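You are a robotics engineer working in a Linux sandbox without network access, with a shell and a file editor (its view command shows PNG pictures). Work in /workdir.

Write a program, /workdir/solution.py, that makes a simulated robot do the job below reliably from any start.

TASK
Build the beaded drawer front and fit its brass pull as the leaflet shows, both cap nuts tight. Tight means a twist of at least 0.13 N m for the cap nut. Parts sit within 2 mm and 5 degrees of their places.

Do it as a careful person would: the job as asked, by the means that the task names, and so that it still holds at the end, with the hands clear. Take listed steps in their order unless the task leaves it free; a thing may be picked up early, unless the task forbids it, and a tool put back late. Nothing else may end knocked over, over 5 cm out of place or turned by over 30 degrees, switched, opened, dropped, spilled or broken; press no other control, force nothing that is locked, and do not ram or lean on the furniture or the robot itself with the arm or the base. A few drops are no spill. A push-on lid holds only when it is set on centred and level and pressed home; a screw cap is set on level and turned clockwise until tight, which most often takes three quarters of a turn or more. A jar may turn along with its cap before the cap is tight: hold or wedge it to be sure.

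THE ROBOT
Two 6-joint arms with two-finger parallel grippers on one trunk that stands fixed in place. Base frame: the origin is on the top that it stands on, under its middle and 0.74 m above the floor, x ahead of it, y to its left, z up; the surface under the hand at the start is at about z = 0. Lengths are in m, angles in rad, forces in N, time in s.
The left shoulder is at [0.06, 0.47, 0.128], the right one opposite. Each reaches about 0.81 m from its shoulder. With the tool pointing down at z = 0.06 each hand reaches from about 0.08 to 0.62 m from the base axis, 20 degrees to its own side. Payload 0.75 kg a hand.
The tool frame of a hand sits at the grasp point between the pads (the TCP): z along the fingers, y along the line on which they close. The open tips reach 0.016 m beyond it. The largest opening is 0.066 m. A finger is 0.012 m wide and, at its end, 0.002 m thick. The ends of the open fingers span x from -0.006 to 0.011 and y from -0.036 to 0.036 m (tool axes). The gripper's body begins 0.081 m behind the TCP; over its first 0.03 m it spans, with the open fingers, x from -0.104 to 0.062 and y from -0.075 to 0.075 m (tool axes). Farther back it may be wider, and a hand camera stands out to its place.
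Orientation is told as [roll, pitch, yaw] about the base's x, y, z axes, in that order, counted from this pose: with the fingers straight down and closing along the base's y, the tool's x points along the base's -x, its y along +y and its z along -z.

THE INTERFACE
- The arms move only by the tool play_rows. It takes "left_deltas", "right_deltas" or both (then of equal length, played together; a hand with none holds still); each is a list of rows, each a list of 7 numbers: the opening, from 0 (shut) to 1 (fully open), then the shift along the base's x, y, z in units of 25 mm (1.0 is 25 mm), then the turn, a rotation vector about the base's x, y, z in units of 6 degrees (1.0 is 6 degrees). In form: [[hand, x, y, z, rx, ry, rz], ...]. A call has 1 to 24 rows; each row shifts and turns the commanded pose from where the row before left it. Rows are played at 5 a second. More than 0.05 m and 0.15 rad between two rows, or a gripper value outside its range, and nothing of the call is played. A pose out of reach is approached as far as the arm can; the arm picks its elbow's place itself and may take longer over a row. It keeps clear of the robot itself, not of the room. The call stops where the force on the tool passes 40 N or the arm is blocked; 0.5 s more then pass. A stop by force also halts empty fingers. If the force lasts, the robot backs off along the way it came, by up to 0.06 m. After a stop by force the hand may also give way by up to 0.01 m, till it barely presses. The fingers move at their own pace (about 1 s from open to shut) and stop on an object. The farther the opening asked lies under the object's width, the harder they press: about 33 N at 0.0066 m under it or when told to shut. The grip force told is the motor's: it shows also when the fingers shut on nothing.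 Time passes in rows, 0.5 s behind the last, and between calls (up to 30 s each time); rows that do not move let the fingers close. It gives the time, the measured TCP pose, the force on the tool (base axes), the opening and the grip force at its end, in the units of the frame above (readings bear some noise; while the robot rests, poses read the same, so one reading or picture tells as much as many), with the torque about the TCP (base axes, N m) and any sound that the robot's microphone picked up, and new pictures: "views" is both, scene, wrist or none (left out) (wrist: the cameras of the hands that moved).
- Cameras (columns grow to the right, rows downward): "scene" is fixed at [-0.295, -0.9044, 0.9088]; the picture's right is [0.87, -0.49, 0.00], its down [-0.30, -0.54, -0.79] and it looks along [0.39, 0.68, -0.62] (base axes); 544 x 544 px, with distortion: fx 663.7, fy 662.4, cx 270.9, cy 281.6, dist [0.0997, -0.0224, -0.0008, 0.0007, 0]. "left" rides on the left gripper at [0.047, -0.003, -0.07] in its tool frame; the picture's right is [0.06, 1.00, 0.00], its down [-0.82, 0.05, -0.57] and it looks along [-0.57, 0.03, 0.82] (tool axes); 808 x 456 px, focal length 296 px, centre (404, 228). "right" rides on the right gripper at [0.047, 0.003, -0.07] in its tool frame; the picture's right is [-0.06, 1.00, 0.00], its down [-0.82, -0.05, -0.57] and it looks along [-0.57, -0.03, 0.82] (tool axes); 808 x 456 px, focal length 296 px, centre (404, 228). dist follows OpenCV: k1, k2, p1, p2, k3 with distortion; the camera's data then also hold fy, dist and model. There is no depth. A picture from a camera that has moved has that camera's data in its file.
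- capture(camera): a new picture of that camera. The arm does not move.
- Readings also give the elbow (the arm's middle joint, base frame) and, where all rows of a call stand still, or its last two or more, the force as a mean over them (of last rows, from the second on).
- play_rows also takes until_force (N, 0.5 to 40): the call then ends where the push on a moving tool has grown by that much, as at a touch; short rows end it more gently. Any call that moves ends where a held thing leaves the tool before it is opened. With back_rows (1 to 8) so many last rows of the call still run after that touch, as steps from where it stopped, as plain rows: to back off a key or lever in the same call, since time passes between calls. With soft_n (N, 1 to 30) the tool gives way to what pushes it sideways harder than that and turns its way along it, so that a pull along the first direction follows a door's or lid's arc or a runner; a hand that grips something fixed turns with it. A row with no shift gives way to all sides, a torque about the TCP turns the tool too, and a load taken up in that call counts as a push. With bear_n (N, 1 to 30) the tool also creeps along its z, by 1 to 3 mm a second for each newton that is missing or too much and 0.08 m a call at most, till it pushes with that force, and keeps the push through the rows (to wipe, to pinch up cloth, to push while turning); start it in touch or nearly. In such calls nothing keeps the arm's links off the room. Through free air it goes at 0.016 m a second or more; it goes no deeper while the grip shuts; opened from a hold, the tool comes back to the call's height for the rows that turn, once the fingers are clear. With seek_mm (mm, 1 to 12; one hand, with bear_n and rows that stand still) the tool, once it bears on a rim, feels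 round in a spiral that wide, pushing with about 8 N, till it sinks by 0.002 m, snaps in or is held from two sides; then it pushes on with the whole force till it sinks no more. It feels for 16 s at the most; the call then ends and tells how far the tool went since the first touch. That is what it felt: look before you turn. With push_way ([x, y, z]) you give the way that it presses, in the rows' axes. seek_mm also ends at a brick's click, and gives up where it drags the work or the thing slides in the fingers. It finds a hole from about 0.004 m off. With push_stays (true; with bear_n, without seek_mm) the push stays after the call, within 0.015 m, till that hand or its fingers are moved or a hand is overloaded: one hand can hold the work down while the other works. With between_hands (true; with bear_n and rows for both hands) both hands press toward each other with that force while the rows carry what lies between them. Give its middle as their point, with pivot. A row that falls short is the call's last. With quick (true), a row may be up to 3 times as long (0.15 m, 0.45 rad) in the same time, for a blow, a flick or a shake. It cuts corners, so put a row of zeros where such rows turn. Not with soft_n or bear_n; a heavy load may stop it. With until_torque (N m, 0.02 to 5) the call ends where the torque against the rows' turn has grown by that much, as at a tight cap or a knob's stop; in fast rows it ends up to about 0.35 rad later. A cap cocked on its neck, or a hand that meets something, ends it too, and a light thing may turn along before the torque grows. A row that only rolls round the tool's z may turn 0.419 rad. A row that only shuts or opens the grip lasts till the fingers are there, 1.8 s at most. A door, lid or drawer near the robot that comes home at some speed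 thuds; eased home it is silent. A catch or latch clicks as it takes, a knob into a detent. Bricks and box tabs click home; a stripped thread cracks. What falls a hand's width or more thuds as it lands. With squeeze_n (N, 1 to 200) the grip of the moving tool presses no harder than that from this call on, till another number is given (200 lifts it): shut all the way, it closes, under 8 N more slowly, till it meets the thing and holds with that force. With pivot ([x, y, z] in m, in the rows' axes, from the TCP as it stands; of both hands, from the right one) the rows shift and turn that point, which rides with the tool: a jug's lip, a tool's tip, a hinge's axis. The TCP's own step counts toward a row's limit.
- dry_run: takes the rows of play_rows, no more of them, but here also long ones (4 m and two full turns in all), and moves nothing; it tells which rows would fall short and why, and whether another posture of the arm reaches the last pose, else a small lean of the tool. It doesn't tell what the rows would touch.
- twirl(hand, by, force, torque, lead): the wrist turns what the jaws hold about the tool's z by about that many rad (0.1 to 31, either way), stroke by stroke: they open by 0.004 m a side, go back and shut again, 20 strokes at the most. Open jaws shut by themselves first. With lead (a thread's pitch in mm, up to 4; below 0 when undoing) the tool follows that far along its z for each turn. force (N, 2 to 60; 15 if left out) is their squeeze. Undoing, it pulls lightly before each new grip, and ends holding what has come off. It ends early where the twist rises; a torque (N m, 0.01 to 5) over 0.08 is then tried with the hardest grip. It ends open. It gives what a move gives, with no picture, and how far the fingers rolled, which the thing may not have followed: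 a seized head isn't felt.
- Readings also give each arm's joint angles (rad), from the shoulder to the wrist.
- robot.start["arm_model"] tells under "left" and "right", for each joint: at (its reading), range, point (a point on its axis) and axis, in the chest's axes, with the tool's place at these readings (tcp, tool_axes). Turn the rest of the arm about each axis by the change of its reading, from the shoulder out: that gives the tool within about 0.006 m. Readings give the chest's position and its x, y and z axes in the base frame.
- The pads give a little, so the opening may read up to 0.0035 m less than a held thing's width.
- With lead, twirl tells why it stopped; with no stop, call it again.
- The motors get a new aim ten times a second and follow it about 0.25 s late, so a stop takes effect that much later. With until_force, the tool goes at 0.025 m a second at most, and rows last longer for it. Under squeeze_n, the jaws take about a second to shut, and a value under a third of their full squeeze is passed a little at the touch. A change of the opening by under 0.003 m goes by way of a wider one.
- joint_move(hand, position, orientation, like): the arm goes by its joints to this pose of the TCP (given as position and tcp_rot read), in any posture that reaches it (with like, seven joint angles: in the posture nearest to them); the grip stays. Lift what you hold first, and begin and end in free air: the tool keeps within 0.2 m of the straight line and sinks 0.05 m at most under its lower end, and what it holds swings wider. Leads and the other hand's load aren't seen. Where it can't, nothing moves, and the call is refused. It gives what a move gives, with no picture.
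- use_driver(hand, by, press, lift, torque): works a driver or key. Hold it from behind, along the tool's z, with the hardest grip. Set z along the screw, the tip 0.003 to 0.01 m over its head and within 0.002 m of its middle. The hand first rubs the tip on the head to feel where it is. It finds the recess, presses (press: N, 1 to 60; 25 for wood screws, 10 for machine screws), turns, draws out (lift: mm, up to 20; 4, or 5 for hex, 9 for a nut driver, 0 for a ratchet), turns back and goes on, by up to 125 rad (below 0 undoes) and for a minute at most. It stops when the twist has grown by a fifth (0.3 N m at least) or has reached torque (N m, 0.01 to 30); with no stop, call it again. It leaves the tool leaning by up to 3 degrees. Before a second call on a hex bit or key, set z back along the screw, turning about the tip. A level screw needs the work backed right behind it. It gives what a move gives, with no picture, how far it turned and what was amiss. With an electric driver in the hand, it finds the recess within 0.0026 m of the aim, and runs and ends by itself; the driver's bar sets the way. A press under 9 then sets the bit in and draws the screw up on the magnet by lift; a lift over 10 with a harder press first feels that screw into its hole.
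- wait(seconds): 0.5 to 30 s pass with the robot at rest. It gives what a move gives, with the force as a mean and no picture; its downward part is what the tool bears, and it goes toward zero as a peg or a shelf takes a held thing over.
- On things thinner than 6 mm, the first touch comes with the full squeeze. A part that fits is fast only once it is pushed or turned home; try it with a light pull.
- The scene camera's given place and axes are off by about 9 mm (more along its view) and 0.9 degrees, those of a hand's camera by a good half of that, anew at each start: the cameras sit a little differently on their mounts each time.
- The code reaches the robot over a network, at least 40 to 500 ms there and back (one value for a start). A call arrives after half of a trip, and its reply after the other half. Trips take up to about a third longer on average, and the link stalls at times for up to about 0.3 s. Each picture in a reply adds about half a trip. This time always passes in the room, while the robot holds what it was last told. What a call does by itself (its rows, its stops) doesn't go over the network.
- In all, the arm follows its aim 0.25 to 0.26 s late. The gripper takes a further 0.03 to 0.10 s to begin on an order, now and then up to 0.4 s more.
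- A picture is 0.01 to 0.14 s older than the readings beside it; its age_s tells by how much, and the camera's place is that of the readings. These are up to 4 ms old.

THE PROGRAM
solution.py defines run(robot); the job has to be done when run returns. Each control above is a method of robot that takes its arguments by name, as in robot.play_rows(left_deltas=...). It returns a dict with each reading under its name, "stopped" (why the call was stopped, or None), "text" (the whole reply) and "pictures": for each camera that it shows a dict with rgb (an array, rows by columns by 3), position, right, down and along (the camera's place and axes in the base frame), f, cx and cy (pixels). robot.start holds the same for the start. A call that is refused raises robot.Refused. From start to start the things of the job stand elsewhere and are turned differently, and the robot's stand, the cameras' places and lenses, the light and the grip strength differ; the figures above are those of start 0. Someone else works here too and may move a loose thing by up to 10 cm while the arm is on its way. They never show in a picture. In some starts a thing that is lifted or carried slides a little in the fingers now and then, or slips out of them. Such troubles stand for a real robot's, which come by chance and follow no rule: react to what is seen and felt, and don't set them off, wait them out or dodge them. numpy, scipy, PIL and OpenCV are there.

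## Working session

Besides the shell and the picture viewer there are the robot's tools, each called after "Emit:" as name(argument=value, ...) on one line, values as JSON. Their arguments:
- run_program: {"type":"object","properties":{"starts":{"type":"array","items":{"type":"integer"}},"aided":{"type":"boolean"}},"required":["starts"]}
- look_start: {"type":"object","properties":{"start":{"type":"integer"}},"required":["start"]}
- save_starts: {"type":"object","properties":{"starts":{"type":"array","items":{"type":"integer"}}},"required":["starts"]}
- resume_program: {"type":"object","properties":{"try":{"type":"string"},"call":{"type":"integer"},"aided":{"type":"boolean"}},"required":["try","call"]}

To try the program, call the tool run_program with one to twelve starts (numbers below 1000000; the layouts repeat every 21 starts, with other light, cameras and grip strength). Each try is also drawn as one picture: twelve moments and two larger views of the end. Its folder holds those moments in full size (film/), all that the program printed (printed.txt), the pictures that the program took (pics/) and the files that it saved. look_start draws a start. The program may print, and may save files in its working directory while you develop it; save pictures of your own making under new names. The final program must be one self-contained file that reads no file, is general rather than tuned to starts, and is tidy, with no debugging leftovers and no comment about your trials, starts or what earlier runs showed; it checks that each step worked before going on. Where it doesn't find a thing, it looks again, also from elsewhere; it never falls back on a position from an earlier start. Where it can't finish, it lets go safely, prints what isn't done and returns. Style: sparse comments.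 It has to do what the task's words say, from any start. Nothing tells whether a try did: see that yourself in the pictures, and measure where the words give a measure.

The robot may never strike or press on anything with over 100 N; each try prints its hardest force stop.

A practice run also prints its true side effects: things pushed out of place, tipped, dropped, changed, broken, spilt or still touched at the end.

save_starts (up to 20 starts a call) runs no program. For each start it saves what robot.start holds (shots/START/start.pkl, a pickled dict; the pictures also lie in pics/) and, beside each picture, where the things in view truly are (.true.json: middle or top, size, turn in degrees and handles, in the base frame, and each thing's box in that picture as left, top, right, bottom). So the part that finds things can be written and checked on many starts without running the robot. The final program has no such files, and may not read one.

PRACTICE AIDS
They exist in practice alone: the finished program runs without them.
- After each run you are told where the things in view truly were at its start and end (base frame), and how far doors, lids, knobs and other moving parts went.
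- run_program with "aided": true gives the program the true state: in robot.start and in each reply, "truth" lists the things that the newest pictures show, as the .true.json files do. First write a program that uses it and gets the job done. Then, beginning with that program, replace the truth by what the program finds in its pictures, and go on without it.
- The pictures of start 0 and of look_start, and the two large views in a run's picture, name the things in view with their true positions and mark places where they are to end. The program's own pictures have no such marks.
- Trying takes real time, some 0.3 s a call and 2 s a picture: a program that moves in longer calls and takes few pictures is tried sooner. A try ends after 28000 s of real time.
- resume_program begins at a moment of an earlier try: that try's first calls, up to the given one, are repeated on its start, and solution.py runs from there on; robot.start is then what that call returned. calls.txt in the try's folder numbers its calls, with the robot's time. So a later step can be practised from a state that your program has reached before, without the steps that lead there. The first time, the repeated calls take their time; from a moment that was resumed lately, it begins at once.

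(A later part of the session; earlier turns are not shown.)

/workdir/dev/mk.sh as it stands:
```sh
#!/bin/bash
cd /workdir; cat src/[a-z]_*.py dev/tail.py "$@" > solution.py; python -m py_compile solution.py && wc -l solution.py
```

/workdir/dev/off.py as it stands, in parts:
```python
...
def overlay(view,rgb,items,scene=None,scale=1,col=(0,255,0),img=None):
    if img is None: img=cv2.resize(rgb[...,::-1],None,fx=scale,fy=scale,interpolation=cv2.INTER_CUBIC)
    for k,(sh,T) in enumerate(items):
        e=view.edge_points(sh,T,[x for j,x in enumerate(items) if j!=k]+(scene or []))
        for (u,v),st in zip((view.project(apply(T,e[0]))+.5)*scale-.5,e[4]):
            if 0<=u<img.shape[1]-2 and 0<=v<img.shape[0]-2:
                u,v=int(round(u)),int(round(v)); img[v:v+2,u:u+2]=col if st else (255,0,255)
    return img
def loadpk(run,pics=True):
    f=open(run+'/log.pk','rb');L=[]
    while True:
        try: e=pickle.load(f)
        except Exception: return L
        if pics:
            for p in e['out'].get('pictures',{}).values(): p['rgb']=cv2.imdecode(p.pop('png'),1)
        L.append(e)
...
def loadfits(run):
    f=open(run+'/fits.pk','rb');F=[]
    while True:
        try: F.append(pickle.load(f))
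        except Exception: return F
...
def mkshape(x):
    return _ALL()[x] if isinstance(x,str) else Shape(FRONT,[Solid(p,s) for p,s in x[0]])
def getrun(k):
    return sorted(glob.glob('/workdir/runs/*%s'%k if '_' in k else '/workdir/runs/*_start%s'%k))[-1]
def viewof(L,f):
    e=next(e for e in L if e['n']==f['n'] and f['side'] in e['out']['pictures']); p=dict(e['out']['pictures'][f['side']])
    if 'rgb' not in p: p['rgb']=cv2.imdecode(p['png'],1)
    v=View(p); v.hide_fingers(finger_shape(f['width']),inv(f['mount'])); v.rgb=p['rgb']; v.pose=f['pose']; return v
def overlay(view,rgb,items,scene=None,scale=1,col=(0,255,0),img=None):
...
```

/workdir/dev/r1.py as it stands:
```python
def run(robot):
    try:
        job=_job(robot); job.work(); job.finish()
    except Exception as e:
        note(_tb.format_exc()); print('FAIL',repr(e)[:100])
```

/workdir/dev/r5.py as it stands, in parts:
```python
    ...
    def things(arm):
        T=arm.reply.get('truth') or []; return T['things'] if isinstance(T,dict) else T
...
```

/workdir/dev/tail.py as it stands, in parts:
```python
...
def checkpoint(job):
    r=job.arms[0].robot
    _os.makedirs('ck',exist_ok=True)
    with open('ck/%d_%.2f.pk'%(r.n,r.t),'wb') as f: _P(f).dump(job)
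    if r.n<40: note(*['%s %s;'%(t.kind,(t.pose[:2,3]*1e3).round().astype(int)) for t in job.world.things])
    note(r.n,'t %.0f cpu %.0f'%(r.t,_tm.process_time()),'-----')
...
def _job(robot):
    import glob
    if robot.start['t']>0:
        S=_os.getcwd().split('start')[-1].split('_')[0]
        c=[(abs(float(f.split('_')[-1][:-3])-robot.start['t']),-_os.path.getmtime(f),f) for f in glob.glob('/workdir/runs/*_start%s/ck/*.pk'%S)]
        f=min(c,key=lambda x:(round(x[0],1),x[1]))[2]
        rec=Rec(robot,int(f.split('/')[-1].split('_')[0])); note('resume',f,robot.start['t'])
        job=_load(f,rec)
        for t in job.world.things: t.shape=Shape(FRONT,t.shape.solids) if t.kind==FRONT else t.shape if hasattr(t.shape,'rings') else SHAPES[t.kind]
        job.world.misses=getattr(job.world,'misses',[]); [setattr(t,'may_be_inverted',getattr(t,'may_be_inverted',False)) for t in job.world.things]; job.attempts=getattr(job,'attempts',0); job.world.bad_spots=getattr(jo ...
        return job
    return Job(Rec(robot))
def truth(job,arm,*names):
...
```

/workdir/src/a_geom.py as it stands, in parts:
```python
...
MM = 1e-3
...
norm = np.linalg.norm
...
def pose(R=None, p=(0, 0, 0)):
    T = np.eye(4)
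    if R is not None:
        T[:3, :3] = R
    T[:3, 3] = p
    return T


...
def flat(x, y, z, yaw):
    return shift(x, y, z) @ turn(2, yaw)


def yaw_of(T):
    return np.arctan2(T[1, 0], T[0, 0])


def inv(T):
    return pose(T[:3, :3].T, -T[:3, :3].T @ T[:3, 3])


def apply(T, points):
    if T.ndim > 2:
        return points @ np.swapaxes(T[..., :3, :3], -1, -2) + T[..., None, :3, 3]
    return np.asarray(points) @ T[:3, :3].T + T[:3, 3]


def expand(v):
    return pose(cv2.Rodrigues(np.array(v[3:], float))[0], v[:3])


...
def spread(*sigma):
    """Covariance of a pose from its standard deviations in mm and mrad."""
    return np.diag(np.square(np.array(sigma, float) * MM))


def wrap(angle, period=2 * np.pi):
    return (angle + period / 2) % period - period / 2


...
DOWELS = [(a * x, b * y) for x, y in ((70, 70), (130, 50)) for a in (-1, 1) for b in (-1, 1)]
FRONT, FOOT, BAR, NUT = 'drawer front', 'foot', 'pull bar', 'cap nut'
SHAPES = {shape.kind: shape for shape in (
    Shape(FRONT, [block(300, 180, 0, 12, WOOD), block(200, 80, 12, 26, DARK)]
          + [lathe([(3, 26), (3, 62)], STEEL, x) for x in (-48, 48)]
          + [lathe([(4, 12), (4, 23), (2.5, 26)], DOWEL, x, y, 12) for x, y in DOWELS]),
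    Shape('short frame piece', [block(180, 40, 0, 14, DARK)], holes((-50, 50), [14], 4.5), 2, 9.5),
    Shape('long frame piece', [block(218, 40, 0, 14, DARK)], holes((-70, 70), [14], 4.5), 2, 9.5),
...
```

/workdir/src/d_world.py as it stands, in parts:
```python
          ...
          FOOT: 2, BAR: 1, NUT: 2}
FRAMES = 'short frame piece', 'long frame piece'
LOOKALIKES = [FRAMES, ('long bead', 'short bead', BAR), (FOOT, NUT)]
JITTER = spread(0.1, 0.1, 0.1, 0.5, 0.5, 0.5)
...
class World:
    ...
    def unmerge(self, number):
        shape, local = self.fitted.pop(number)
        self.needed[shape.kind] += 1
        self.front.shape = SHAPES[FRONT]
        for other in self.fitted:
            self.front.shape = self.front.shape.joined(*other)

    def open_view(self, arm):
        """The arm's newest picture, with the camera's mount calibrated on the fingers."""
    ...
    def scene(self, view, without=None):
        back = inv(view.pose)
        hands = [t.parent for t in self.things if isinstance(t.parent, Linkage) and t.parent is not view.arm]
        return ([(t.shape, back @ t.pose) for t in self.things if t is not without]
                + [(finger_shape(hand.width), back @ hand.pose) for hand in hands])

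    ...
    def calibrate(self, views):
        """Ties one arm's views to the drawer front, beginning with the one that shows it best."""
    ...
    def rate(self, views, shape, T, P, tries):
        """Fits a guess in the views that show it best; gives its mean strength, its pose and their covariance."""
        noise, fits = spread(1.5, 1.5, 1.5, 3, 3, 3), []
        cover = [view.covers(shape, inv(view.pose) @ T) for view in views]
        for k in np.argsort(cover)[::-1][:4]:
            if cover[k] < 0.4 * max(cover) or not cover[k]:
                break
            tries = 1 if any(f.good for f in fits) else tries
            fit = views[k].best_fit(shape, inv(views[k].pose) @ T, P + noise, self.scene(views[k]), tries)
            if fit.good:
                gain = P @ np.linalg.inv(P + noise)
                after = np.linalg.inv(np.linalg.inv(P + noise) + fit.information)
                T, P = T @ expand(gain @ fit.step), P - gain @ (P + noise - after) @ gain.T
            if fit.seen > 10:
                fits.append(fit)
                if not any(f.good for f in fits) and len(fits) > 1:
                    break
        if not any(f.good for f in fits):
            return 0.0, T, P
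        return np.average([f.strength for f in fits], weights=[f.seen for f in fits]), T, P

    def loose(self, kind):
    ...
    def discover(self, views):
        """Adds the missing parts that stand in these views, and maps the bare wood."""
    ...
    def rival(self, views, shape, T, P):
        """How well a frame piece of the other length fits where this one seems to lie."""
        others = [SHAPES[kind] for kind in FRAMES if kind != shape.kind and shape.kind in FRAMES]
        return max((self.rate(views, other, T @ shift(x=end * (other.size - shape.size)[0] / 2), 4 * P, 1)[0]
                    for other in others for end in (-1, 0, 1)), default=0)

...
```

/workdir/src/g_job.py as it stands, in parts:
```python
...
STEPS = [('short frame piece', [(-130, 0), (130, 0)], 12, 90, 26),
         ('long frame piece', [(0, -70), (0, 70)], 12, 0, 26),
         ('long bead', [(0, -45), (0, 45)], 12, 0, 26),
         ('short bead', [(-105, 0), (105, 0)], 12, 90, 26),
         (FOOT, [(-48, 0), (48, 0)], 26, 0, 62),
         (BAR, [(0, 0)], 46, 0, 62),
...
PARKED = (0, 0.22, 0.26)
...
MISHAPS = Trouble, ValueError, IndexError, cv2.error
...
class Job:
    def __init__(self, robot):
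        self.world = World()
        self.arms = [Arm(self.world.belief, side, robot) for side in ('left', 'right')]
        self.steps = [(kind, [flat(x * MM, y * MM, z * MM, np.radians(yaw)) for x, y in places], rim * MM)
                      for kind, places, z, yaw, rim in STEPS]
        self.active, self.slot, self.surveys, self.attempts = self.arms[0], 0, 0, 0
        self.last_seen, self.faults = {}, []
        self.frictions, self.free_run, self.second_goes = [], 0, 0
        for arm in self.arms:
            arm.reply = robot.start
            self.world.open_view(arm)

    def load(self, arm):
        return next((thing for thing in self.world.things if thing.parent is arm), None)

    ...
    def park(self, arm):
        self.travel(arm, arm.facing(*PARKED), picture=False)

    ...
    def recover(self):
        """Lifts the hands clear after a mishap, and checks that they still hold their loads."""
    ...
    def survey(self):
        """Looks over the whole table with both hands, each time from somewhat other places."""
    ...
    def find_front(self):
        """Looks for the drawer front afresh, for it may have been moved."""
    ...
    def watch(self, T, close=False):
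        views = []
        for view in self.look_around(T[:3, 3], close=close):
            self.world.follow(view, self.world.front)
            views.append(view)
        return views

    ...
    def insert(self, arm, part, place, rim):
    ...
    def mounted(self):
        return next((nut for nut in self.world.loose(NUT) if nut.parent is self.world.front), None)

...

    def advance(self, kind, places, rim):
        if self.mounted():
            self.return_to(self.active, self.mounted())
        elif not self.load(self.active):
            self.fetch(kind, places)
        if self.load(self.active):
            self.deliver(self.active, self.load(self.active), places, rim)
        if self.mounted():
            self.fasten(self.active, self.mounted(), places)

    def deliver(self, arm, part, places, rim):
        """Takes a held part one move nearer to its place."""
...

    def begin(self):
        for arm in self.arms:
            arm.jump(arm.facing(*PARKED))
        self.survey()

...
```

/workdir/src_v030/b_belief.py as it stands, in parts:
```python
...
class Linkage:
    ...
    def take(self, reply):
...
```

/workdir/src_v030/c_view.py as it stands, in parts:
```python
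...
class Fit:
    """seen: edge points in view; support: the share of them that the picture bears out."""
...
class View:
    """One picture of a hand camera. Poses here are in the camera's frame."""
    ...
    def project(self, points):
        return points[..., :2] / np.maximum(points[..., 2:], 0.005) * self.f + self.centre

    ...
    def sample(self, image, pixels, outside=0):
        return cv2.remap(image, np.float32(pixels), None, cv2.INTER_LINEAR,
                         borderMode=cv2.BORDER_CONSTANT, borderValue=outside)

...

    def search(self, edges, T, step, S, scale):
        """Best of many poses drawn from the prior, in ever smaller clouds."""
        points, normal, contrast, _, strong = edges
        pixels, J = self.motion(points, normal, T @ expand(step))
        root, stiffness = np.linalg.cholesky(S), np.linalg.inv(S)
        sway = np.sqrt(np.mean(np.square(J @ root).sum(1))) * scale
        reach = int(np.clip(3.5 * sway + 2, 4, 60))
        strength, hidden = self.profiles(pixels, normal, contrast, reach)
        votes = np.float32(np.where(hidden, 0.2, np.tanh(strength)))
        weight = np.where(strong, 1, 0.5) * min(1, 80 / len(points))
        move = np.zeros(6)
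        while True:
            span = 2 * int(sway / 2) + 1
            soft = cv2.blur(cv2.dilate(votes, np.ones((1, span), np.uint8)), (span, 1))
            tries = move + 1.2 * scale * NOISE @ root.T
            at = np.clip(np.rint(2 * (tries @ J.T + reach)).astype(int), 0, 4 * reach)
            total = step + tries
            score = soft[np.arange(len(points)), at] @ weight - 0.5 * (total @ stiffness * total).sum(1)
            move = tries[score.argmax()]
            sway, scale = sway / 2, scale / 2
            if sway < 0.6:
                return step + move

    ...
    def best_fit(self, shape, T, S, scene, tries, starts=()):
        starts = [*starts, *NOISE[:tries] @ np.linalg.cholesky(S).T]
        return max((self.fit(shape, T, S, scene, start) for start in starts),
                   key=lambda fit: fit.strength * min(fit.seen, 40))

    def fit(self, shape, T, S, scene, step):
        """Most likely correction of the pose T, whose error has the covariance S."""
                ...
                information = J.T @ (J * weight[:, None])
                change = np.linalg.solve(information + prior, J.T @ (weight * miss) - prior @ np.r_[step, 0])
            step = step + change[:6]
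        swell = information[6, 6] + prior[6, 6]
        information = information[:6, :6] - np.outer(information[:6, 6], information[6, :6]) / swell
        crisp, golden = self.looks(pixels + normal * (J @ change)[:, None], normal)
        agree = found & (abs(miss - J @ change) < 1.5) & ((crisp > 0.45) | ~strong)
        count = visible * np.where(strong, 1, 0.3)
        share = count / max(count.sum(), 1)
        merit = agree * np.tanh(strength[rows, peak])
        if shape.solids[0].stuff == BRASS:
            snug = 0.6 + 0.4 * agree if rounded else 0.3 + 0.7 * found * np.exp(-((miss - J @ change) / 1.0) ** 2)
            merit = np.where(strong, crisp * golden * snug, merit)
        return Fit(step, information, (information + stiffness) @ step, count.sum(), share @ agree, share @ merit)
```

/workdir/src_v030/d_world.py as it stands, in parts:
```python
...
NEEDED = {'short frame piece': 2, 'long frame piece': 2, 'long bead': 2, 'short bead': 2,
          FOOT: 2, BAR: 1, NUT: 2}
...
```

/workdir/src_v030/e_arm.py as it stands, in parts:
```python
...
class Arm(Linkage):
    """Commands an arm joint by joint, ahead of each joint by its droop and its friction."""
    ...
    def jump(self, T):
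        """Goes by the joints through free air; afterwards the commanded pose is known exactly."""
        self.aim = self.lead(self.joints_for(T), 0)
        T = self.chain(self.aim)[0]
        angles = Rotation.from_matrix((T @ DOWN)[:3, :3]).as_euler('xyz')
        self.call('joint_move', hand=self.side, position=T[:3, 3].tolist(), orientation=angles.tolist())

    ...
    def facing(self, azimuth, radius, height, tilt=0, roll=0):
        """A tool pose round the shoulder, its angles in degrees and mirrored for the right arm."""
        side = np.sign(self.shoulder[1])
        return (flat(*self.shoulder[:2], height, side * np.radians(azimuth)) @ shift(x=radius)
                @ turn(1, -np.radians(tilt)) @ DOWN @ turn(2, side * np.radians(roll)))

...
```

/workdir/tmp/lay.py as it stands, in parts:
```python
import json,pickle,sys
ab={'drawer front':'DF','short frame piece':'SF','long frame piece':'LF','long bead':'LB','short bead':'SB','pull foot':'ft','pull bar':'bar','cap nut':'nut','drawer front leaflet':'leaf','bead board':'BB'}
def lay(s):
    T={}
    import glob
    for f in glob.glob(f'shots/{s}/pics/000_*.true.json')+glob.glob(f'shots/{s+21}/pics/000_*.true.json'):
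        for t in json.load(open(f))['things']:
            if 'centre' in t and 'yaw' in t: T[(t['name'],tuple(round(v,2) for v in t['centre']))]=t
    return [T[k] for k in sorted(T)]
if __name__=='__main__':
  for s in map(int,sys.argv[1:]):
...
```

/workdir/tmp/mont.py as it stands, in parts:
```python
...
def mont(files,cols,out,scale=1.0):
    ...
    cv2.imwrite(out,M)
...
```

```bash
cd /workdir; export OMP_NUM_THREADS=1; cat > tmp/v1.py <<'E'
exec(open('/workdir/dev/off.py').read())
note=print
AB={'short frame piece':'SF','long frame piece':'LF','long bead':'LB','short bead':'SB','foot':'ft','pull bar':'bar','cap nut':'nut'}
run=getrun(sys.argv[1]); L=loadpk(run,False); F=[f for f in loadfits(run) if f['kind']==FRONT and int(sys.argv[2])<=f['n']<=int(sys.argv[3]) and f['good']]
ims=[]
for f in F:
    v=viewof(L,f); T=f['T']@expand(f['step']); sh=mkshape(f['shape']); o=[]
    if norm(T[:3,3])<.2: continue
    for kind,places,z,yaw,rim in STEPS[:6]:
        for x,y in places:
            U=T@flat(x*MM,y*MM,z*MM,np.radians(yaw)); fit=v.best_fit(SHAPES[kind],U,spread(1,1,1,3,3,5),[(sh,T)],1)
            o.append('%s %.0f/%.2f/%.2f'%(AB[kind],fit.seen,fit.support,fit.strength))
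    print(f['n'],'%.2f'%f['support'],*o); ims.append(overlay(v,v.rgb,[(sh,T)]))
if ims: mont(ims[:6],2,'/workdir/tmp/a.png',.8)
E
python tmp/v1.py 030_start217 425 640; python tmp/v1.py 030_start218 360 384
```

```text
434 0.88 SF 81/0.94/0.92 SF 55/0.96/0.93 LF 46/0.94/0.90 LF 203/0.98/0.96 LB 0/0.00/0.00 LB 15/1.00/1.00 SB 39/0.99/0.99 SB 8/0.93/0.92 ft 26/0.88/0.81 ft 20/0.80/0.74 bar 77/0.83/0.77
436 0.71 SF 75/0.97/0.91 SF 55/0.91/0.88 LF 42/0.94/0.88 LF 115/0.70/0.67 LB 0/0.00/0.00 LB 67/1.00/1.00 SB 29/0.99/0.99 SB 8/1.00/0.98 ft 0/0.00/0.00 ft 0/0.00/0.00 bar 122/0.86/0.79
438 0.67 SF 60/0.97/0.90 SF 62/0.90/0.86 LF 52/1.00/0.95 LF 43/0.87/0.81 LB 119/1.00/1.00 LB 51/1.00/1.00 SB 47/0.90/0.89 SB 7/1.00/1.00 ft 0/0.00/0.00 ft 5/0.11/0.11 bar 109/0.90/0.77
443 0.84 SF 54/0.90/0.87 SF 96/0.93/0.90 LF 64/0.85/0.77 LF 135/0.96/0.92 LB 17/1.00/1.00 LB 53/0.96/0.98 SB 40/0.95/0.97 SB 12/1.00/0.95 ft 36/0.67/0.70 ft 0/0.00/0.00 bar 139/0.82/0.74
445 0.80 SF 96/0.99/0.90 SF 100/0.99/0.96 LF 125/0.99/0.96 LF 59/0.95/0.85 LB 163/0.92/0.96 LB 96/0.99/0.99 SB 20/0.97/0.96 SB 78/1.00/1.00 ft 8/0.15/0.17 ft 19/0.31/0.19 bar 164/0.82/0.76
499 0.81 SF 60/0.95/0.91 SF 55/0.11/0.08 LF 49/0.62/0.58 LF 117/0.96/0.95 LB 54/0.81/0.83 LB 14/1.00/0.91 SB 49/0.97/0.97 SB 41/0.05/0.12 ft 33/0.85/0.68 ft 0/0.00/0.00 bar 71/1.00/0.97
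506 0.75 SF 120/0.96/0.92 SF 0/0.00/0.00 LF 47/0.82/0.73 LF 146/0.85/0.82 LB 84/0.99/0.96 LB 20/1.00/0.99 SB 92/0.98/0.98 SB 47/0.17/0.25 ft 29/0.98/0.60 ft 34/0.57/0.39 bar 96/0.98/0.92
513 0.74 SF 109/0.96/0.92 SF 117/0.25/0.18 LF 53/0.82/0.76 LF 214/0.97/0.94 LB 71/1.00/0.97 LB 32/0.88/0.92 SB 96/0.98/0.98 SB 57/0.20/0.25 ft 15/1.00/0.81 ft 42/0.74/0.47 bar 100/0.99/0.94
514 0.76 SF 126/0.88/0.83 SF 0/0.00/0.00 LF 20/0.88/0.81 LF 110/0.77/0.73 LB 0/0.00/0.00 LB 17/0.94/0.94 SB 48/0.96/0.96 SB 0/0.00/0.00 ft 29/0.96/0.76 ft 19/0.81/0.55 bar 21/0.99/0.90
516 0.83 SF 36/0.97/0.83 SF 22/0.37/0.36 LF 75/0.94/0.91 LF 74/0.80/0.77 LB 6/1.00/1.00 LB 57/1.00/1.00 SB 8/0.78/0.77 SB 2/0.71/0.61 ft 0/0.00/0.00 ft 29/0.92/0.66 bar 113/0.91/0.88
518 0.84 SF 83/0.97/0.92 SF 58/0.18/0.17 LF 2/1.00/0.80 LF 108/0.94/0.91 LB 14/0.98/0.97 LB 79/1.00/0.99 SB 55/0.99/0.99 SB 0/0.00/0.00 ft 0/0.00/0.00 ft 0/0.00/0.00 bar 121/1.00/0.97
521 0.87 SF 174/0.94/0.87 SF 57/0.18/0.16 LF 70/0.92/0.92 LF 146/0.91/0.80 LB 0/0.00/0.00 LB 15/1.00/0.99 SB 4/1.00/1.00 SB 0/0.00/0.00 ft 51/0.96/0.72 ft 45/0.87/0.65 bar 105/0.95/0.86
523 0.77 SF 132/0.96/0.93 SF 0/0.00/0.00 LF 50/0.92/0.90 LF 144/0.98/0.94 LB 63/1.00/1.00 LB 11/1.00/1.00 SB 65/0.97/0.97 SB 0/0.00/0.00 ft 28/0.96/0.91 ft 22/0.60/0.42 bar 156/0.98/0.93
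618 0.99 SF 41/0.95/0.87 SF 0/0.00/0.00 LF 0/0.00/0.00 LF 3/0.46/0.39 LB 0/0.00/0.00 LB 0/0.00/0.00 SB 0/0.00/0.00 SB 0/0.00/0.00 ft 0/0.00/0.00 ft 0/0.00/0.00 bar 0/0.00/0.00
627 0.85 SF 75/0.88/0.81 SF 0/0.00/0.00 LF 56/0.94/0.93 LF 121/0.89/0.85 LB 66/1.00/1.00 LB 63/0.92/0.92 SB 0/0.00/0.00 SB 0/0.00/0.00 ft 59/0.65/0.49 ft 0/0.00/0.00 bar 104/0.98/0.93
635 0.76 SF 118/0.99/0.95 SF 0/0.00/0.00 LF 29/1.00/0.99 LF 131/0.95/0.91 LB 49/1.00/1.00 LB 42/1.00/0.99 SB 45/1.00/0.99 SB 0/0.00/0.00 ft 24/0.40/0.33 ft 0/0.00/0.00 bar 132/0.97/0.90
639 0.76 SF 134/0.91/0.88 SF 0/0.00/0.00 LF 51/0.93/0.92 LF 114/0.96/0.92 LB 58/1.00/1.00 LB 16/1.00/1.00 SB 42/0.99/0.99 SB 0/0.00/0.00 ft 65/0.68/0.56 ft 0/0.00/0.00 bar 142/0.99/0.93
381 0.94 SF 66/0.98/0.93 SF 0/0.00/0.00 LF 17/0.98/0.91 LF 0/0.00/0.00 LB 0/0.00/0.00 LB 0/0.00/0.00 SB 0/0.00/0.00 SB 0/0.00/0.00 ft 0/0.00/0.00 ft 0/0.00/0.00 bar 0/0.00/0.00
383 0.96 SF 63/0.90/0.85 SF 0/0.00/0.00 LF 0/0.00/0.00 LF 78/0.93/0.90 LB 0/0.00/0.00 LB 0/0.00/0.00 SB 0/0.00/0.00 SB 0/0.00/0.00 ft 0/0.00/0.00 ft 0/0.00/0.00 bar 0/0.00/0.00
384 0.96 SF 108/0.95/0.90 SF 0/0.00/0.00 LF 17/0.82/0.81 LF 33/1.00/0.98 LB 0/0.00/0.00 LB 0/0.00/0.00 SB 40/0.99/0.98 SB 0/0.00/0.00 ft 12/0.95/0.79 ft 0/0.00/0.00 bar 0/0.00/0.00
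```

```bash
cd /workdir; python - <<'E'
def sub(f,a,b):
    s=open(f).read(); assert s.count(a)==1,(f,a,s.count(a)); open(f,'w').write(s.replace(a,b))
J='src/g_job.py'
s=open(J).read()
i=s.index('    def begin(self):')
s=s[:i]+'''    def inspect(self):
        """Looks the work over; a frame piece or bead that has left its place has to be fitted again."""
        world = self.world
        self.find_front()
        views = self.watch(world.front.pose)
        for number, (shape, local) in reversed(list(enumerate(world.fitted))):
            T = world.front.pose @ local
            fits = [view.best_fit(shape, inv(view.pose) @ T, spread(2, 2, 1, 3, 3, 5), world.scene(view), 2)
                    for view in views]
            note('  inspect', shape.kind, *['%.0f/%.2f' % (fit.seen, fit.support) for fit in fits])
            if local[2, 3] < 0.02 and sum(fit.seen * (0.5 - fit.support) for fit in fits) > 5:
                world.unmerge(number)
                self.steps.insert(0, (shape.kind, [local], 0.026))

    def stand_clear(self):
        if self.load(self.active):
            self.attempts = 2
            self.deliver(self.active, self.load(self.active), *self.steps[0][1:])
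        self.park(self.active)

    def attempt(self, action, *arguments):
        """Tells whether an action went through; after a mishap the hands are first lifted clear."""
        try:
            if self.upset:
                self.recover()
            self.upset = False
            checkpoint(self)
            action(*arguments)
        except MISHAPS as mishap:
            note(self.active.robot.n, 'TROUBLE', mishap, '' if isinstance(mishap, Trouble) else _tb.format_exc())
            print('Trying again: %s.' % mishap)
            self.upset = True
        return not self.upset

    def work(self):
        moves, inspections = 0, 0
        while self.steps and moves < 14:
            kind, places, rim = self.steps[0]
            count = len(places)
            self.attempt(self.advance, kind, places, rim)
            moves = 0 if len(places) < count else moves + 1
            if not places:
                self.steps.pop(0)
            if not self.steps and inspections < 3:
                inspections += 1
                if not any(self.attempt(self.inspect) for _ in range(3)):
                    self.faults.append('the last look at the work')

    def finish(self):
        """Sets down what is still held, takes the hands clear and tells what is left undone."""
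        any(self.attempt(self.stand_clear) for _ in range(3))
        self.faults += ['%d x %s not fitted' % (len(places), kind) for kind, places, _ in self.steps]
        print('Not done: %s.' % '; '.join(self.faults) if self.faults else 'Done.')


def run(robot):
    job = Job(robot)
    job.work()
    job.finish()
'''
open(J,'w').write(s)
sub(J,'''    def advance(self, kind, places, rim):
        if self.mounted():
''','''    def advance(self, kind, places, rim):
        if not self.world.front:
            for arm in self.arms:
                arm.jump(arm.facing(*PARKED))
            self.survey()
            checkpoint(self)
        if self.mounted():
''')
sub(J,'''        self.last_seen, self.faults = {}, []
''','''        self.last_seen, self.faults, self.upset = {}, [], False
''')
sub('dev/tail.py','''        return job
    return Job''','''        job.upset=False; job.second_goes=getattr(job,'second_goes',0)
        if not hasattr(job.world,'fitted'):
            left={k:p for k,p,_ in job.steps}
            job.world.fitted=[(SHAPES[k],T) for k,pl,z,yaw,_ in STEPS for T in [flat(x*MM,y*MM,z*MM,np.radians(yaw)) for x,y in pl] if not any(norm(T-U)<1e-6 for U in left.get(k,[]))]
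        return job
    return Job''')
E
dev/mk.sh dev/r1.py; ls runs/030_start217/ck runs/030_start211/ck | tr '\n' ' '
cat > tmp/v2.py <<'E'
import sys,os
exec(open('/workdir/dev/off.py').read())
NM={'pull foot':'foot'}
AB={'short frame piece':'SF','long frame piece':'LF','long bead':'LB','short bead':'SB','foot':'ft','pull bar':'bar','cap nut':'nut'}
note=print
class R: pass
def test(run):
    L=loadpk(run,False); E=[e for e in L[1:] if e['out'].get('pictures')][:20]
    if L[0]['out']['t']>0 or len(E)<20: return
    for e in [L[0]]+E:
        for p in e['out']['pictures'].values(): p['rgb']=cv2.imdecode(p['png'],1)
    W=World(); r=R(); r.start=L[0]['out']; arms={h:Arm(W.belief,h,r) for h in('left','right')}; V=[]
    for a in arms.values(): a.reply=r.start; W.open_view(a)
    for h,a in arms.items():
        own=[]
        for e in E:
            if h in e['out']['pictures']: a.take(e['out']);a.reply=e['out']; own.append(W.open_view(a))
        assert W.calibrate(own); V+=own
    W.discover(V)
    tr=[(NM.get(x['name'],x['name']),np.array(x['centre']),np.radians(x['yaw'])) for x in lay(int(run.split('start')[1])%21)]
    df=next(t for t in tr if t[0]==FRONT); tr=[t for t in tr if t[0] in NEEDED]
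    yaw=yaw_of(W.front.pose); G=flat(*df[1][:2],0,yaw+wrap(df[2]-yaw,np.pi))@inv(flat(*W.front.pose[:2,3],0,yaw))
    def match(th):
        c=apply(G@th.pose,(0,0,th.shape.size[2]/2)); d=[norm(t[1]-c) if t[0]==th.kind else 9 for t in tr]; m=int(np.argmin(d)); return (m if d[m]<.022 else None),d[m]
    got=[match(t) for t in W.things[1:]]
    wrong=['%s(%.0f,%.0f)'%(AB[th.kind],*th.pose[:2,3]*1e3) for th,g in zip(W.things[1:],got) if g[0] is None]
    miss=['%s(%.0f,%.0f)'%(AB[x[0]],*x[1][:2]*1e3) for j,x in enumerate(tr) if j not in [g[0] for g in got]]
    riv=['%.2f>%.2f'%(W.rate(V,t.shape,t.pose,spread(2,2,2,1,1,20),1)[0],W.rival(V,t.shape,t.pose,spread(1,1,1,1,1,10))) for t in W.things if t.kind in FRAMES]
    print(run[5:],'err%.0f'%(1e3*max(g[1] for g in got if g[0] is not None)),*riv,'| WRONG'*bool(wrong),*wrong,'| MISS'*bool(miss),*miss,flush=True)
if __name__=='__main__':
    runs=[r for a in sys.argv[1:] for r in sorted(glob.glob('runs/'+a))]
    import multiprocessing as mp
    with mp.Pool(2) as p: p.map(test,runs,1)
E
export OMP_NUM_THREADS=1; time python tmp/v2.py '030*' '023*' '020*'
```

```text
2127 solution.py
runs/030_start211/ck: 136_303.10.pk 144_318.20.pk 184_425.70.pk 248_543.70.pk 27_90.70.pk 288_611.10.pk 300_631.70.pk 328_708.50.pk 374_789.30.pk 383_811.50.pk 452_962.40.pk 502_1044.60.pk 512_1068.40.pk 586_1224.30.pk 637_1307.00.pk 645_1328.80.pk 720_1486.00.pk 86_220.40.pk  runs/030_start217/ck: 131_320.90.pk 161_388.30.pk 195_446.40.pk 220_494.20.pk 243_541.10.pk 257_571.00.pk 27_91.50.pk 283_618.20.pk 301_647.20.pk 321_693.50.pk 343_743.20.pk 364_786.10.pk 422_896.20.pk 433_908.50.pk 464_984.30.pk 495_1069.60.pk 505_1090.40.pk 513_1103.40.pk 52_166.70.pk 615_1293.50.pk 635_1338.10.pk 77_211.30.pk 99_251.30.pk 030_start211 err14 0.89>0.86 0.94>0.91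 0.85>0.82 0.89>0.82  
030_start210 err2 0.93>0.84 0.86>0.79 0.92>0.79 0.90>0.81  
030_start215 err19 0.90>0.84 0.86>0.80 0.84>0.72 0.81>0.73 | WRONG ft(98,-266) 
030_start214 err4 0.92>0.86 0.95>0.94 0.91>0.80 0.83>0.77  
030_start218 err5 0.89>0.90 0.84>0.79 0.93>0.82 0.90>0.79  
030_start217 err3 0.94>0.85 0.89>0.84 0.95>0.65 0.91>0.80 | WRONG nut(255,-302) 
023_start108 err15 0.93>0.89 0.83>0.82 0.93>0.53 0.91>0.77  
023_start111 err12 0.86>0.82 0.94>0.72 0.84>0.82 0.87>0.70  
023_start121 err3 0.92>0.85 0.86>0.78 0.91>0.67 0.89>0.83  
023_start125 err2 0.88>0.81 0.93>0.80 0.93>0.72 0.87>0.84  multiprocessing.pool.RemoteTraceback: 
"""
Traceback (most recent call last):
  File "/workdir/tmp/v2.py", line 8, in test
    L=loadpk(run,False); E=[e for e in L[1:] if e['out'].get('pictures')][:20]
  File "<string>", line 22, in loadpk
FileNotFoundError: [Errno 2] No such file or directory: 'runs/020_start107/log.pk'
"""

The above exception was the direct cause of the following exception:

Traceback (most recent call last):
  File "/workdir/tmp/v2.py", line 33, in <module>
    with mp.Pool(2) as p: p.map(test,runs,1)
                          ~~~~~^^^^^^^^^^^^^
FileNotFoundError: [Errno 2] No such file or directory: 'runs/020_start107/log.pk'

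real	2m2.812s
user	3m55.354s
sys	0m3.109s
```

```bash
cd /workdir; python - <<'E'
def sub(f,a,b):
    s=open(f).read(); assert s.count(a)==1,(f,a,s.count(a)); open(f,'w').write(s.replace(a,b))
sub('src/c_view.py','''        share = count / max(count.sum(), 1)
        merit = agree''','''        merit = agree''')
sub('src/c_view.py','''        return Fit(step, information, (information + stiffness) @ step, count.sum(), share @ agree, share @ merit)
''','''        # only their ends tell the frame pieces apart
        stress = count * (1 + 4 * (shape.kind in FRAMES) * strong * (abs(points[:, 0]) > 0.499 * shape.size[0]))
        return Fit(step, information, (information + stiffness) @ step, count.sum(),
                   count @ agree / max(count.sum(), 1), stress @ merit / max(stress.sum(), 1))
''')
sub('src/d_world.py',"FRAMES = 'short frame piece', 'long frame piece'\n","")
sub('src/a_geom.py',"FRONT, FOOT, BAR, NUT = 'drawer front', 'foot', 'pull bar', 'cap nut'\n","FRONT, FOOT, BAR, NUT = 'drawer front', 'foot', 'pull bar', 'cap nut'\nFRAMES = 'short frame piece', 'long frame piece'\n")
E
export OMP_NUM_THREADS=1; time python tmp/v2.py '030*' '023*'
```

```text
030_start211 err14 0.93>0.92 0.82>0.88 0.82>0.86 0.89>0.87  
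030_start210 err2 0.94>0.87 0.91>0.86 0.94>0.78 0.92>0.77  
030_start215 err19 0.91>0.85 0.85>0.83 0.87>0.64 0.68>0.60 | WRONG ft(98,-266) 
030_start214 err4 0.94>0.89 0.95>0.94 0.84>0.87 0.91>0.82  
030_start218 err5 0.90>0.92 0.88>0.85 0.93>0.79 0.91>0.80  
030_start217 err2 0.94>0.89 0.88>0.88 0.96>0.62 0.94>0.83 | WRONG nut(255,-302) 
023_start108 err15 0.94>0.91 0.89>0.85 0.92>0.77 0.94>0.55  
023_start111 err12 0.88>0.84 0.86>0.83 0.95>0.59 0.88>0.65  
023_start121 err3 0.93>0.88 0.91>0.82 0.86>0.54 0.90>0.83  
023_start125 err2 0.92>0.90 0.96>0.77 0.94>0.69 0.89>0.87  
real	2m14.677s
user	4m16.223s
sys	0m3.594s
```

```bash
cd /workdir; cp src_v030/c_view.py src/c_view.py; cat > tmp/v3.py <<'E'
import sys,os
exec(open('/workdir/dev/off.py').read())
note=print
AB={'short frame piece':'SF','long frame piece':'LF'}
class R: pass
def setup(run):
    L=loadpk(run,False); E=[e for e in L[1:] if e['out'].get('pictures')][:20]; cache=run+'/cal2.pk'
    for e in [L[0]]+E:
        for p in e['out']['pictures'].values(): p['rgb']=cv2.imdecode(p['png'],1)
    if not os.path.exists(cache):
        W=World(); r=R(); r.start=L[0]['out']; arms={h:Arm(W.belief,h,r) for h in('left','right')}; V=[]
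        for a in arms.values(): a.reply=r.start; W.open_view(a)
        for h,a in arms.items():
            own=[]
            for e in E:
                if h in e['out']['pictures']: a.take(e['out']);a.reply=e['out']; own.append(W.open_view(a))
            assert W.calibrate(own); V+=own
        W.discover(V)
        pickle.dump(([(t.kind,t.pose) for t in W.things],[(v.pose,v.hidden,v.buried) for v in V]),open(cache,'wb'))
    TH,C=pickle.load(open(cache,'rb')); V=[]
    for e,c in zip(E,C):
        p=list(e['out']['pictures'].values())[0]; v=View(p); v.pose,v.hidden,v.buried=c; v.rgb=p['rgb']; V.append(v)
    return TH,V
def steps(V,T,x):
    """drop in lightness from outside to inside across a line at x along the piece"""
    o=[]
    for v in V:
        pts=np.array([[(x+np.sign(x)*d*MM,y*MM,z*MM) for y in (-12,-6,6,12)] for d,z in ((-9,14),(9,0),(14,0))]); C=inv(v.pose)@T
        P=apply(C,pts.reshape(-1,3)); px=v.project(P).reshape(3,4,2)
        if P[:,2].min()>.03 and norm(P[0])<.42 and not v.sample(v.hidden,px,1).any():
            l=np.median(v.sample(v.light,px),axis=1); o.append(l[1:].max()-l[0])
    return o
def test(run):
    TH,V=setup(run); out=[run[5:]]
    for k,T in TH:
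        if k in FRAMES:
            L=SHAPES[k].size[0]/2; d=.038*(1 if 'short' in k else -1)
            f=lambda x:'%5.1f(%d)'%(np.median(s),len(s)) if (s:=steps(V,T,x)) else '   -    '
            out.append('  %s true %s %s  rival %s %s | %s %s'%(AB[k],f(-L),f(L),f(-L-d),f(L+d),f(-L-d/2),f(L+d/2)))
    print(*out,sep='\n',flush=True)
if __name__=='__main__':
    runs=[r for a in sys.argv[1:] for r in sorted(glob.glob('runs/'+a))]
    import multiprocessing as mp
    with mp.Pool(2) as p: p.map(test,runs,1)
E
export OMP_NUM_THREADS=1; time python tmp/v3.py '030*' '023*'
```

```text
030_start211
  LF true   2.2(4)   2.0(1)  rival   0.0(3)   0.0(3) |   0.1(4)  -0.0(2)
  SF true   1.4(2)    -      rival   0.0(3)    -     |   0.3(2)    -    
  LF true   2.5(3)   2.2(2)  rival   0.0(4)  -0.0(2) |  -0.2(3)   0.0(2)
  SF true   2.1(4)   1.9(1)  rival  -0.3(3)  -0.4(1) |   0.0(3)   1.2(1)
030_start210
  LF true   2.2(3)   2.2(1)  rival   0.0(3)  -0.0(2) |   0.1(3)  -0.0(1)
  LF true   2.1(2)   2.4(1)  rival   0.0(2)   0.0(2) |   0.1(2)   0.0(1)
  SF true   1.6(3)   1.6(1)  rival   0.2(4)    -     |   0.5(3)    -    
  SF true   2.2(5)   2.2(1)  rival  -0.2(5)  -0.3(1) |   0.2(5)   0.5(1)
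030_start215
  LF true   2.2(3)   2.2(1)  rival   0.1(3)  -0.0(1) |   0.1(3)  -0.1(1)
  LF true   2.2(2)   2.4(2)  rival   0.1(2)   0.0(2) |   0.0(2)  -0.0(2)
  SF true   2.3(3)   1.6(1)  rival  -0.2(4)   0.4(1) |   0.1(5)   0.2(1)
  SF true   1.6(2)    -      rival   0.2(3)    -     |   0.2(3)    -    
030_start214
  LF true   1.4(2)   2.3(1)  rival   0.1(2)  -0.0(2) |   0.1(2)  -0.0(2)
  SF true   1.3(2)    -      rival   0.2(2)    -     |   2.3(1)    -    
  SF true   2.4(4)   2.1(1)  rival  -0.0(4)  -0.3(1) |   0.0(4)   1.1(1)
  LF true   2.4(3)   2.4(2)  rival   0.1(2)  -0.0(2) |   0.0(2)   0.0(2)
030_start218
  LF true   1.1(2)   1.2(1)  rival   0.1(2)  -0.1(1) |   0.1(2)  -0.1(1)
  LF true   1.9(2)   2.4(1)  rival   0.1(2)   0.0(2) |   0.0(2)   0.0(2)
  SF true   2.4(4)   1.7(1)  rival  -0.1(5)  -0.1(2) |   0.2(5)  -0.4(2)
  SF true   2.3(4)   2.1(1)  rival  -0.3(4)  -0.6(1) |   0.1(4)   0.2(1)
030_start217
  LF true   2.1(4)   2.3(2)  rival   0.1(3)   0.0(2) |   0.1(4)  -0.0(2)
  LF true   2.5(3)   2.4(1)  rival   0.1(2)  -0.0(1) |   0.0(3)   0.0(1)
  SF true   2.3(2)   2.2(1)  rival  -0.1(2)  -0.4(1) |   0.1(2)   0.3(1)
  SF true   2.5(4)   2.1(1)  rival  -0.4(4)  -1.1(1) |   0.2(4)   0.4(1)
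023_start108
  LF true   2.1(3)   2.4(2)  rival   0.1(2)  -0.0(2) |   0.1(2)  -0.0(2)
  LF true   2.4(2)   2.4(1)  rival   0.1(2)  -0.0(1) |   0.0(2)   0.0(1)
  SF true   2.3(2)   2.0(1)  rival  -0.4(3)  -0.8(1) |  -0.1(2)   0.6(1)
  SF true   2.4(4)   2.1(1)  rival  -0.2(4)  -1.4(1) |   0.3(4)   0.5(1)
023_start111
  LF true   2.2(2)   2.2(2)  rival   0.0(3)  -0.1(2) |  -0.1(2)  -0.0(2)
  SF true   1.4(3)   1.8(1)  rival   0.1(3)    -     |   0.3(3)    -    
  LF true   2.4(4)   2.3(2)  rival   0.1(3)  -0.0(2) |   0.0(4)  -0.0(2)
  SF true   2.5(3)   2.1(3)  rival  -0.8(5)  -0.7(2) |   0.1(3)   0.3(3)
023_start121
  LF true   2.3(3)   2.3(1)  rival   0.1(2)   0.0(2) |   0.1(3)  -0.0(1)
  LF true   2.3(2)   2.5(1)  rival   0.0(2)   0.0(1) |   0.1(2)   0.0(1)
  SF true   1.4(3)   1.4(2)  rival   0.0(3)  -0.0(2) |   0.4(3)   1.2(2)
  SF true   2.4(4)   2.1(1)  rival  -0.3(5)  -0.3(1) |   0.0(5)   0.9(1)
023_start125
  LF true   2.5(3)   2.5(2)  rival   0.0(3)  -0.0(2) |  -0.1(3)  -0.0(2)
  SF true   1.5(4)    -      rival   0.1(3)    -     |   0.3(3)    -    
  SF true   1.9(3)   2.2(2)  rival  -0.5(4)  -0.5(2) |   0.1(4)   0.7(2)
  LF true   2.4(3)   2.3(2)  rival  -0.0(3)  -0.0(2) |   0.0(3)  -0.0(2)
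real	2m9.940s
user	4m9.367s
sys	0m4.128s
```

```bash
cd /workdir; python - <<'E'
def sub(f,a,b):
    s=open(f).read(); assert s.count(a)==1,(f,a,s.count(a)); open(f,'w').write(s.replace(a,b))
sub('src/c_view.py','''    def search(self, edges, T, step, S, scale):
''','''    def step_at(self, T, x):
        """How much lighter it is beyond this end of a frame piece than on it, if the view shows that."""
        P = apply(T, [[(x + np.sign(x) * beyond * MM, y * MM, z * MM) for y in (-12, -6, 6, 12)]
                      for beyond, z in ((-9, 14), (9, 0), (14, 0))])
        pixels = self.project(P)
        if P[..., 2].min() > 0.03 and norm(P[0, 0]) < 0.42 and not self.sample(self.hidden, pixels, 1).any():
            light = np.median(self.sample(self.light, pixels), axis=1)
            return light[1:].max() - light[0]

    def search(self, edges, T, step, S, scale):
''')
sub('src/d_world.py','''        return np.average([f.strength for f in fits], weights=[f.seen for f in fits]), T, P
''','''        strength = np.average([f.strength for f in fits], weights=[f.seen for f in fits])
        for end in (-0.5, 0.5) if shape.kind in FRAMES else ():
            steps = [view.step_at(inv(view.pose) @ T, end * shape.size[0]) for view in views]
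            steps = [step for step in steps if step is not None]
            strength -= 0.25 * (np.median(steps) < 0.6) if steps else 0.12
        return strength, T, P
''')
E
export OMP_NUM_THREADS=1; time python tmp/v2.py '030*' '023*'
```

```text
030_start211 err14 0.89>0.61 0.85>0.57 0.89>0.57 0.82>0.79  
030_start210 err2 0.93>0.59 0.86>0.54 0.92>0.67 0.90>0.56  
030_start214 err4 0.92>0.61 0.91>0.55 0.83>0.52 0.83>0.82  
030_start215 err19 0.90>0.59 0.86>0.55 0.84>0.47 0.69>0.61 | WRONG ft(98,-266) 
030_start218 err5 0.89>0.65 0.84>0.54 0.93>0.57 0.90>0.54  
030_start217 err3 0.94>0.60 0.89>0.59 0.95>0.40 0.91>0.55 | WRONG nut(255,-302) 
023_start108 err15 0.93>0.64 0.83>0.57 0.93>0.28 0.91>0.52  
023_start111 err12 0.86>0.57 0.94>0.60 0.84>0.57 0.87>0.45  
023_start121 err3 0.92>0.60 0.86>0.53 0.91>0.42 0.89>0.58  
023_start125 err2 0.88>0.56 0.93>0.47 0.87>0.59 0.81>0.68  
real	2m8.228s
user	4m5.536s
sys	0m3.131s
```

```bash
cd /workdir; dev/mk.sh dev/r1.py; sed -n '364,367p' runs/030_start217/calls.txt | cut -c1-150
```

```text
2141 solution.py
364 786.1 s play_rows
365 792.0 s play_rows
366 797.1 s play_rows
367 802.6 s play_rows
```

Emit:
resume_program(try="030_start217", call=364)

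```text
start 217: the program ran to its end; ended at 1163 s after 204 calls; force stops 0; side effects: none; picture: runs/031_start217/film.png
truly, at the start (base frame, m): drawer front middle [0.33, 0.095, 0.031], turned -90.0 degrees; short frame piece middle [0.243, 0.414, 0.013], turned -93.0 degrees; long frame piece middle [0.383, 0.406, 0.013], turned -93.0 degrees; long bead middle [0.469, -0.206, 0.017], turned -88.0 degrees; short bead middle [0.386, -0.149, 0.017], turned -88.0 degrees; pull foot middle [0.464, 0.108, 0.01], turned -174.0 degrees; short frame piece middle [0.313, 0.41, 0.013], turned -93.0 degrees; long frame piece middle [0.453, 0.403, 0.013], turned -93.0 degrees; long bead middle [0.429, -0.208, 0.017], turned -88.0 degrees; short bead middle [0.391, -0.269, 0.017], turned -88.0 degrees; pull foot middle [0.185, 0.12, 0.01], turned 60.0 degrees; pull bar middle [0.331, -0.211, 0.017], turned -88.0 degrees; cap nut middle [0.264, -0.242, 0.013], turned -88.0 degrees; cap nut middle [0.254, -0.3, 0.013], turned 47.0 degrees; bead board middle [0.361, -0.21, 0.007], turned -88.0 degrees; blue pyjama top middle [0.324, -0.45, 0.029]
truly, at the end (base frame, m): drawer front middle [0.324, 0.109, 0.031], turned -93.0 degrees; short frame piece middle [0.317, -0.021, 0.019], turned 177.0 degrees; long frame piece middle [0.394, 0.105, 0.019], turned 87.0 degrees; long bead middle [0.369, 0.107, 0.023], turned -93.0 degrees; short bead middle [0.318, 0.004, 0.023], turned -3.0 degrees; pull foot middle [0.321, 0.061, 0.036], turned -93.0 degrees; short frame piece middle [0.332, 0.239, 0.019], turned -3.0 degrees; long frame piece middle [0.255, 0.113, 0.019], turned -93.0 degrees; long bead middle [0.279, 0.111, 0.023], turned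 87.0 degrees; short bead middle [0.33, 0.214, 0.023], turned -3.0 degrees; pull foot middle [0.327, 0.157, 0.036], turned 86.0 degrees; pull bar middle [0.324, 0.109, 0.05], turned 86.0 degrees; cap nut middle [0.327, 0.157, 0.061], turned -112.0 degrees; cap nut middle [0.321, 0.061, 0.061], turned 42.0 degrees; blue pyjama top middle [0.324, -0.45, 0.029]; frame board middle [0.348, 0.408, 0.005], turned -93.0 degrees
Cap nut: the wrist holds 0.22 N m at rest.
Cap nut: the wrist holds 0.20 N m at rest.
Done.
```

```bash
cd /workdir; grep -E "turned|inspect|twist [0-9]+ |placed|TROUBLE|front" runs/031_start217/notes.txt | cut -c1-140
```

```text
  turned [-0.  -1.  -0.9]
  twist 11 [ 7.  9. 19. 18. 22.] F 33
  placed True [-0.6 -0.2  1.5  3.6 11.2 -0. ] 0.2 1.7
  turned [ 0.4 -1.2 -0.6]
  twist 11 [ 7.5 20.  12.   9.   9. ] F 32
  placed True [-0.9 -0.   2.1  1.7 19.7 -0. ] 0.0 2.3
  front [324.6 109.4   0.2]
  inspect cap nut 29/1.00 40/0.93 37/0.96
  inspect cap nut 40/0.91 27/1.00 31/0.97
  inspect pull bar 50/1.00 72/0.79 88/0.71
  inspect foot 0/0.00 0/0.00 15/0.68
  inspect foot 0/0.00 0/0.00 0/0.00
  inspect short bead 4/0.79 6/0.95 44/0.99
  inspect short bead 43/1.00 34/0.98 37/0.99
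  inspect long bead 70/1.00 63/1.00 48/1.00
  inspect long bead 10/1.00 48/1.00 63/1.00
  inspect long frame piece 115/0.97 132/1.00 57/0.98
  inspect long frame piece 47/0.87 49/0.87 112/1.00
  inspect short frame piece 85/0.98 82/0.88 61/0.88
  inspect short frame piece 64/0.93 79/1.00 84/0.99
```

```bash
cd /workdir; for r in runs/02[3-9]* runs/03*; do echo $r $(stat -c %y $r/solution.py | cut -c12-19) $(ls -tr $r/ck 2>/dev/null | head -1 | xargs -I{} stat -c %y $r/ck/{} | cut -c12-19) $(stat -c %y $r/notes.txt | cut -c12-19) $(stat -c %y $r/film.png | cut -c12-19) $(wc -l < $r/calls.txt); done; uptime
```

```text
runs/023_start108 13:16:17 13:19:07 13:50:41 00:00:00 663
runs/023_start111 13:16:16 13:19:21 13:52:04 00:00:00 625
runs/023_start121 13:16:17 13:19:15 13:50:02 00:00:00 549
runs/023_start125 13:16:17 13:19:11 13:41:33 00:00:00 451
runs/024_start121 13:55:42 14:11:05 14:23:50 00:00:00 634
runs/025_start121 15:15:43 15:29:53 00:00:00 267
runs/026_start121 15:34:05 15:57:16 00:00:00 540
runs/027_start121 15:59:54 16:03:13 00:00:00 182
runs/028_start121 16:09:27 16:23:56 00:00:00 379
runs/029_start121 16:25:55 16:29:55 16:59:52 00:00:00 820
runs/030_start210 17:10:01 17:12:56 17:46:34 00:00:00 573
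runs/030_start211 17:09:42 17:12:34 17:55:52 00:00:00 781
runs/030_start214 17:09:41 17:12:50 17:44:42 00:00:00 523
runs/030_start215 17:10:00 17:12:49 17:47:12 00:00:00 561
runs/030_start217 17:09:42 17:12:53 17:58:25 00:00:00 739
runs/030_start218 17:09:38 17:12:57 17:49:12 00:00:00 607
runs/031_start217 18:20:59 18:37:06 18:48:10 00:00:00 568
 18:49:41 up  6:36,  0 users,  load average: 0.02, 0.02, 0.15
```

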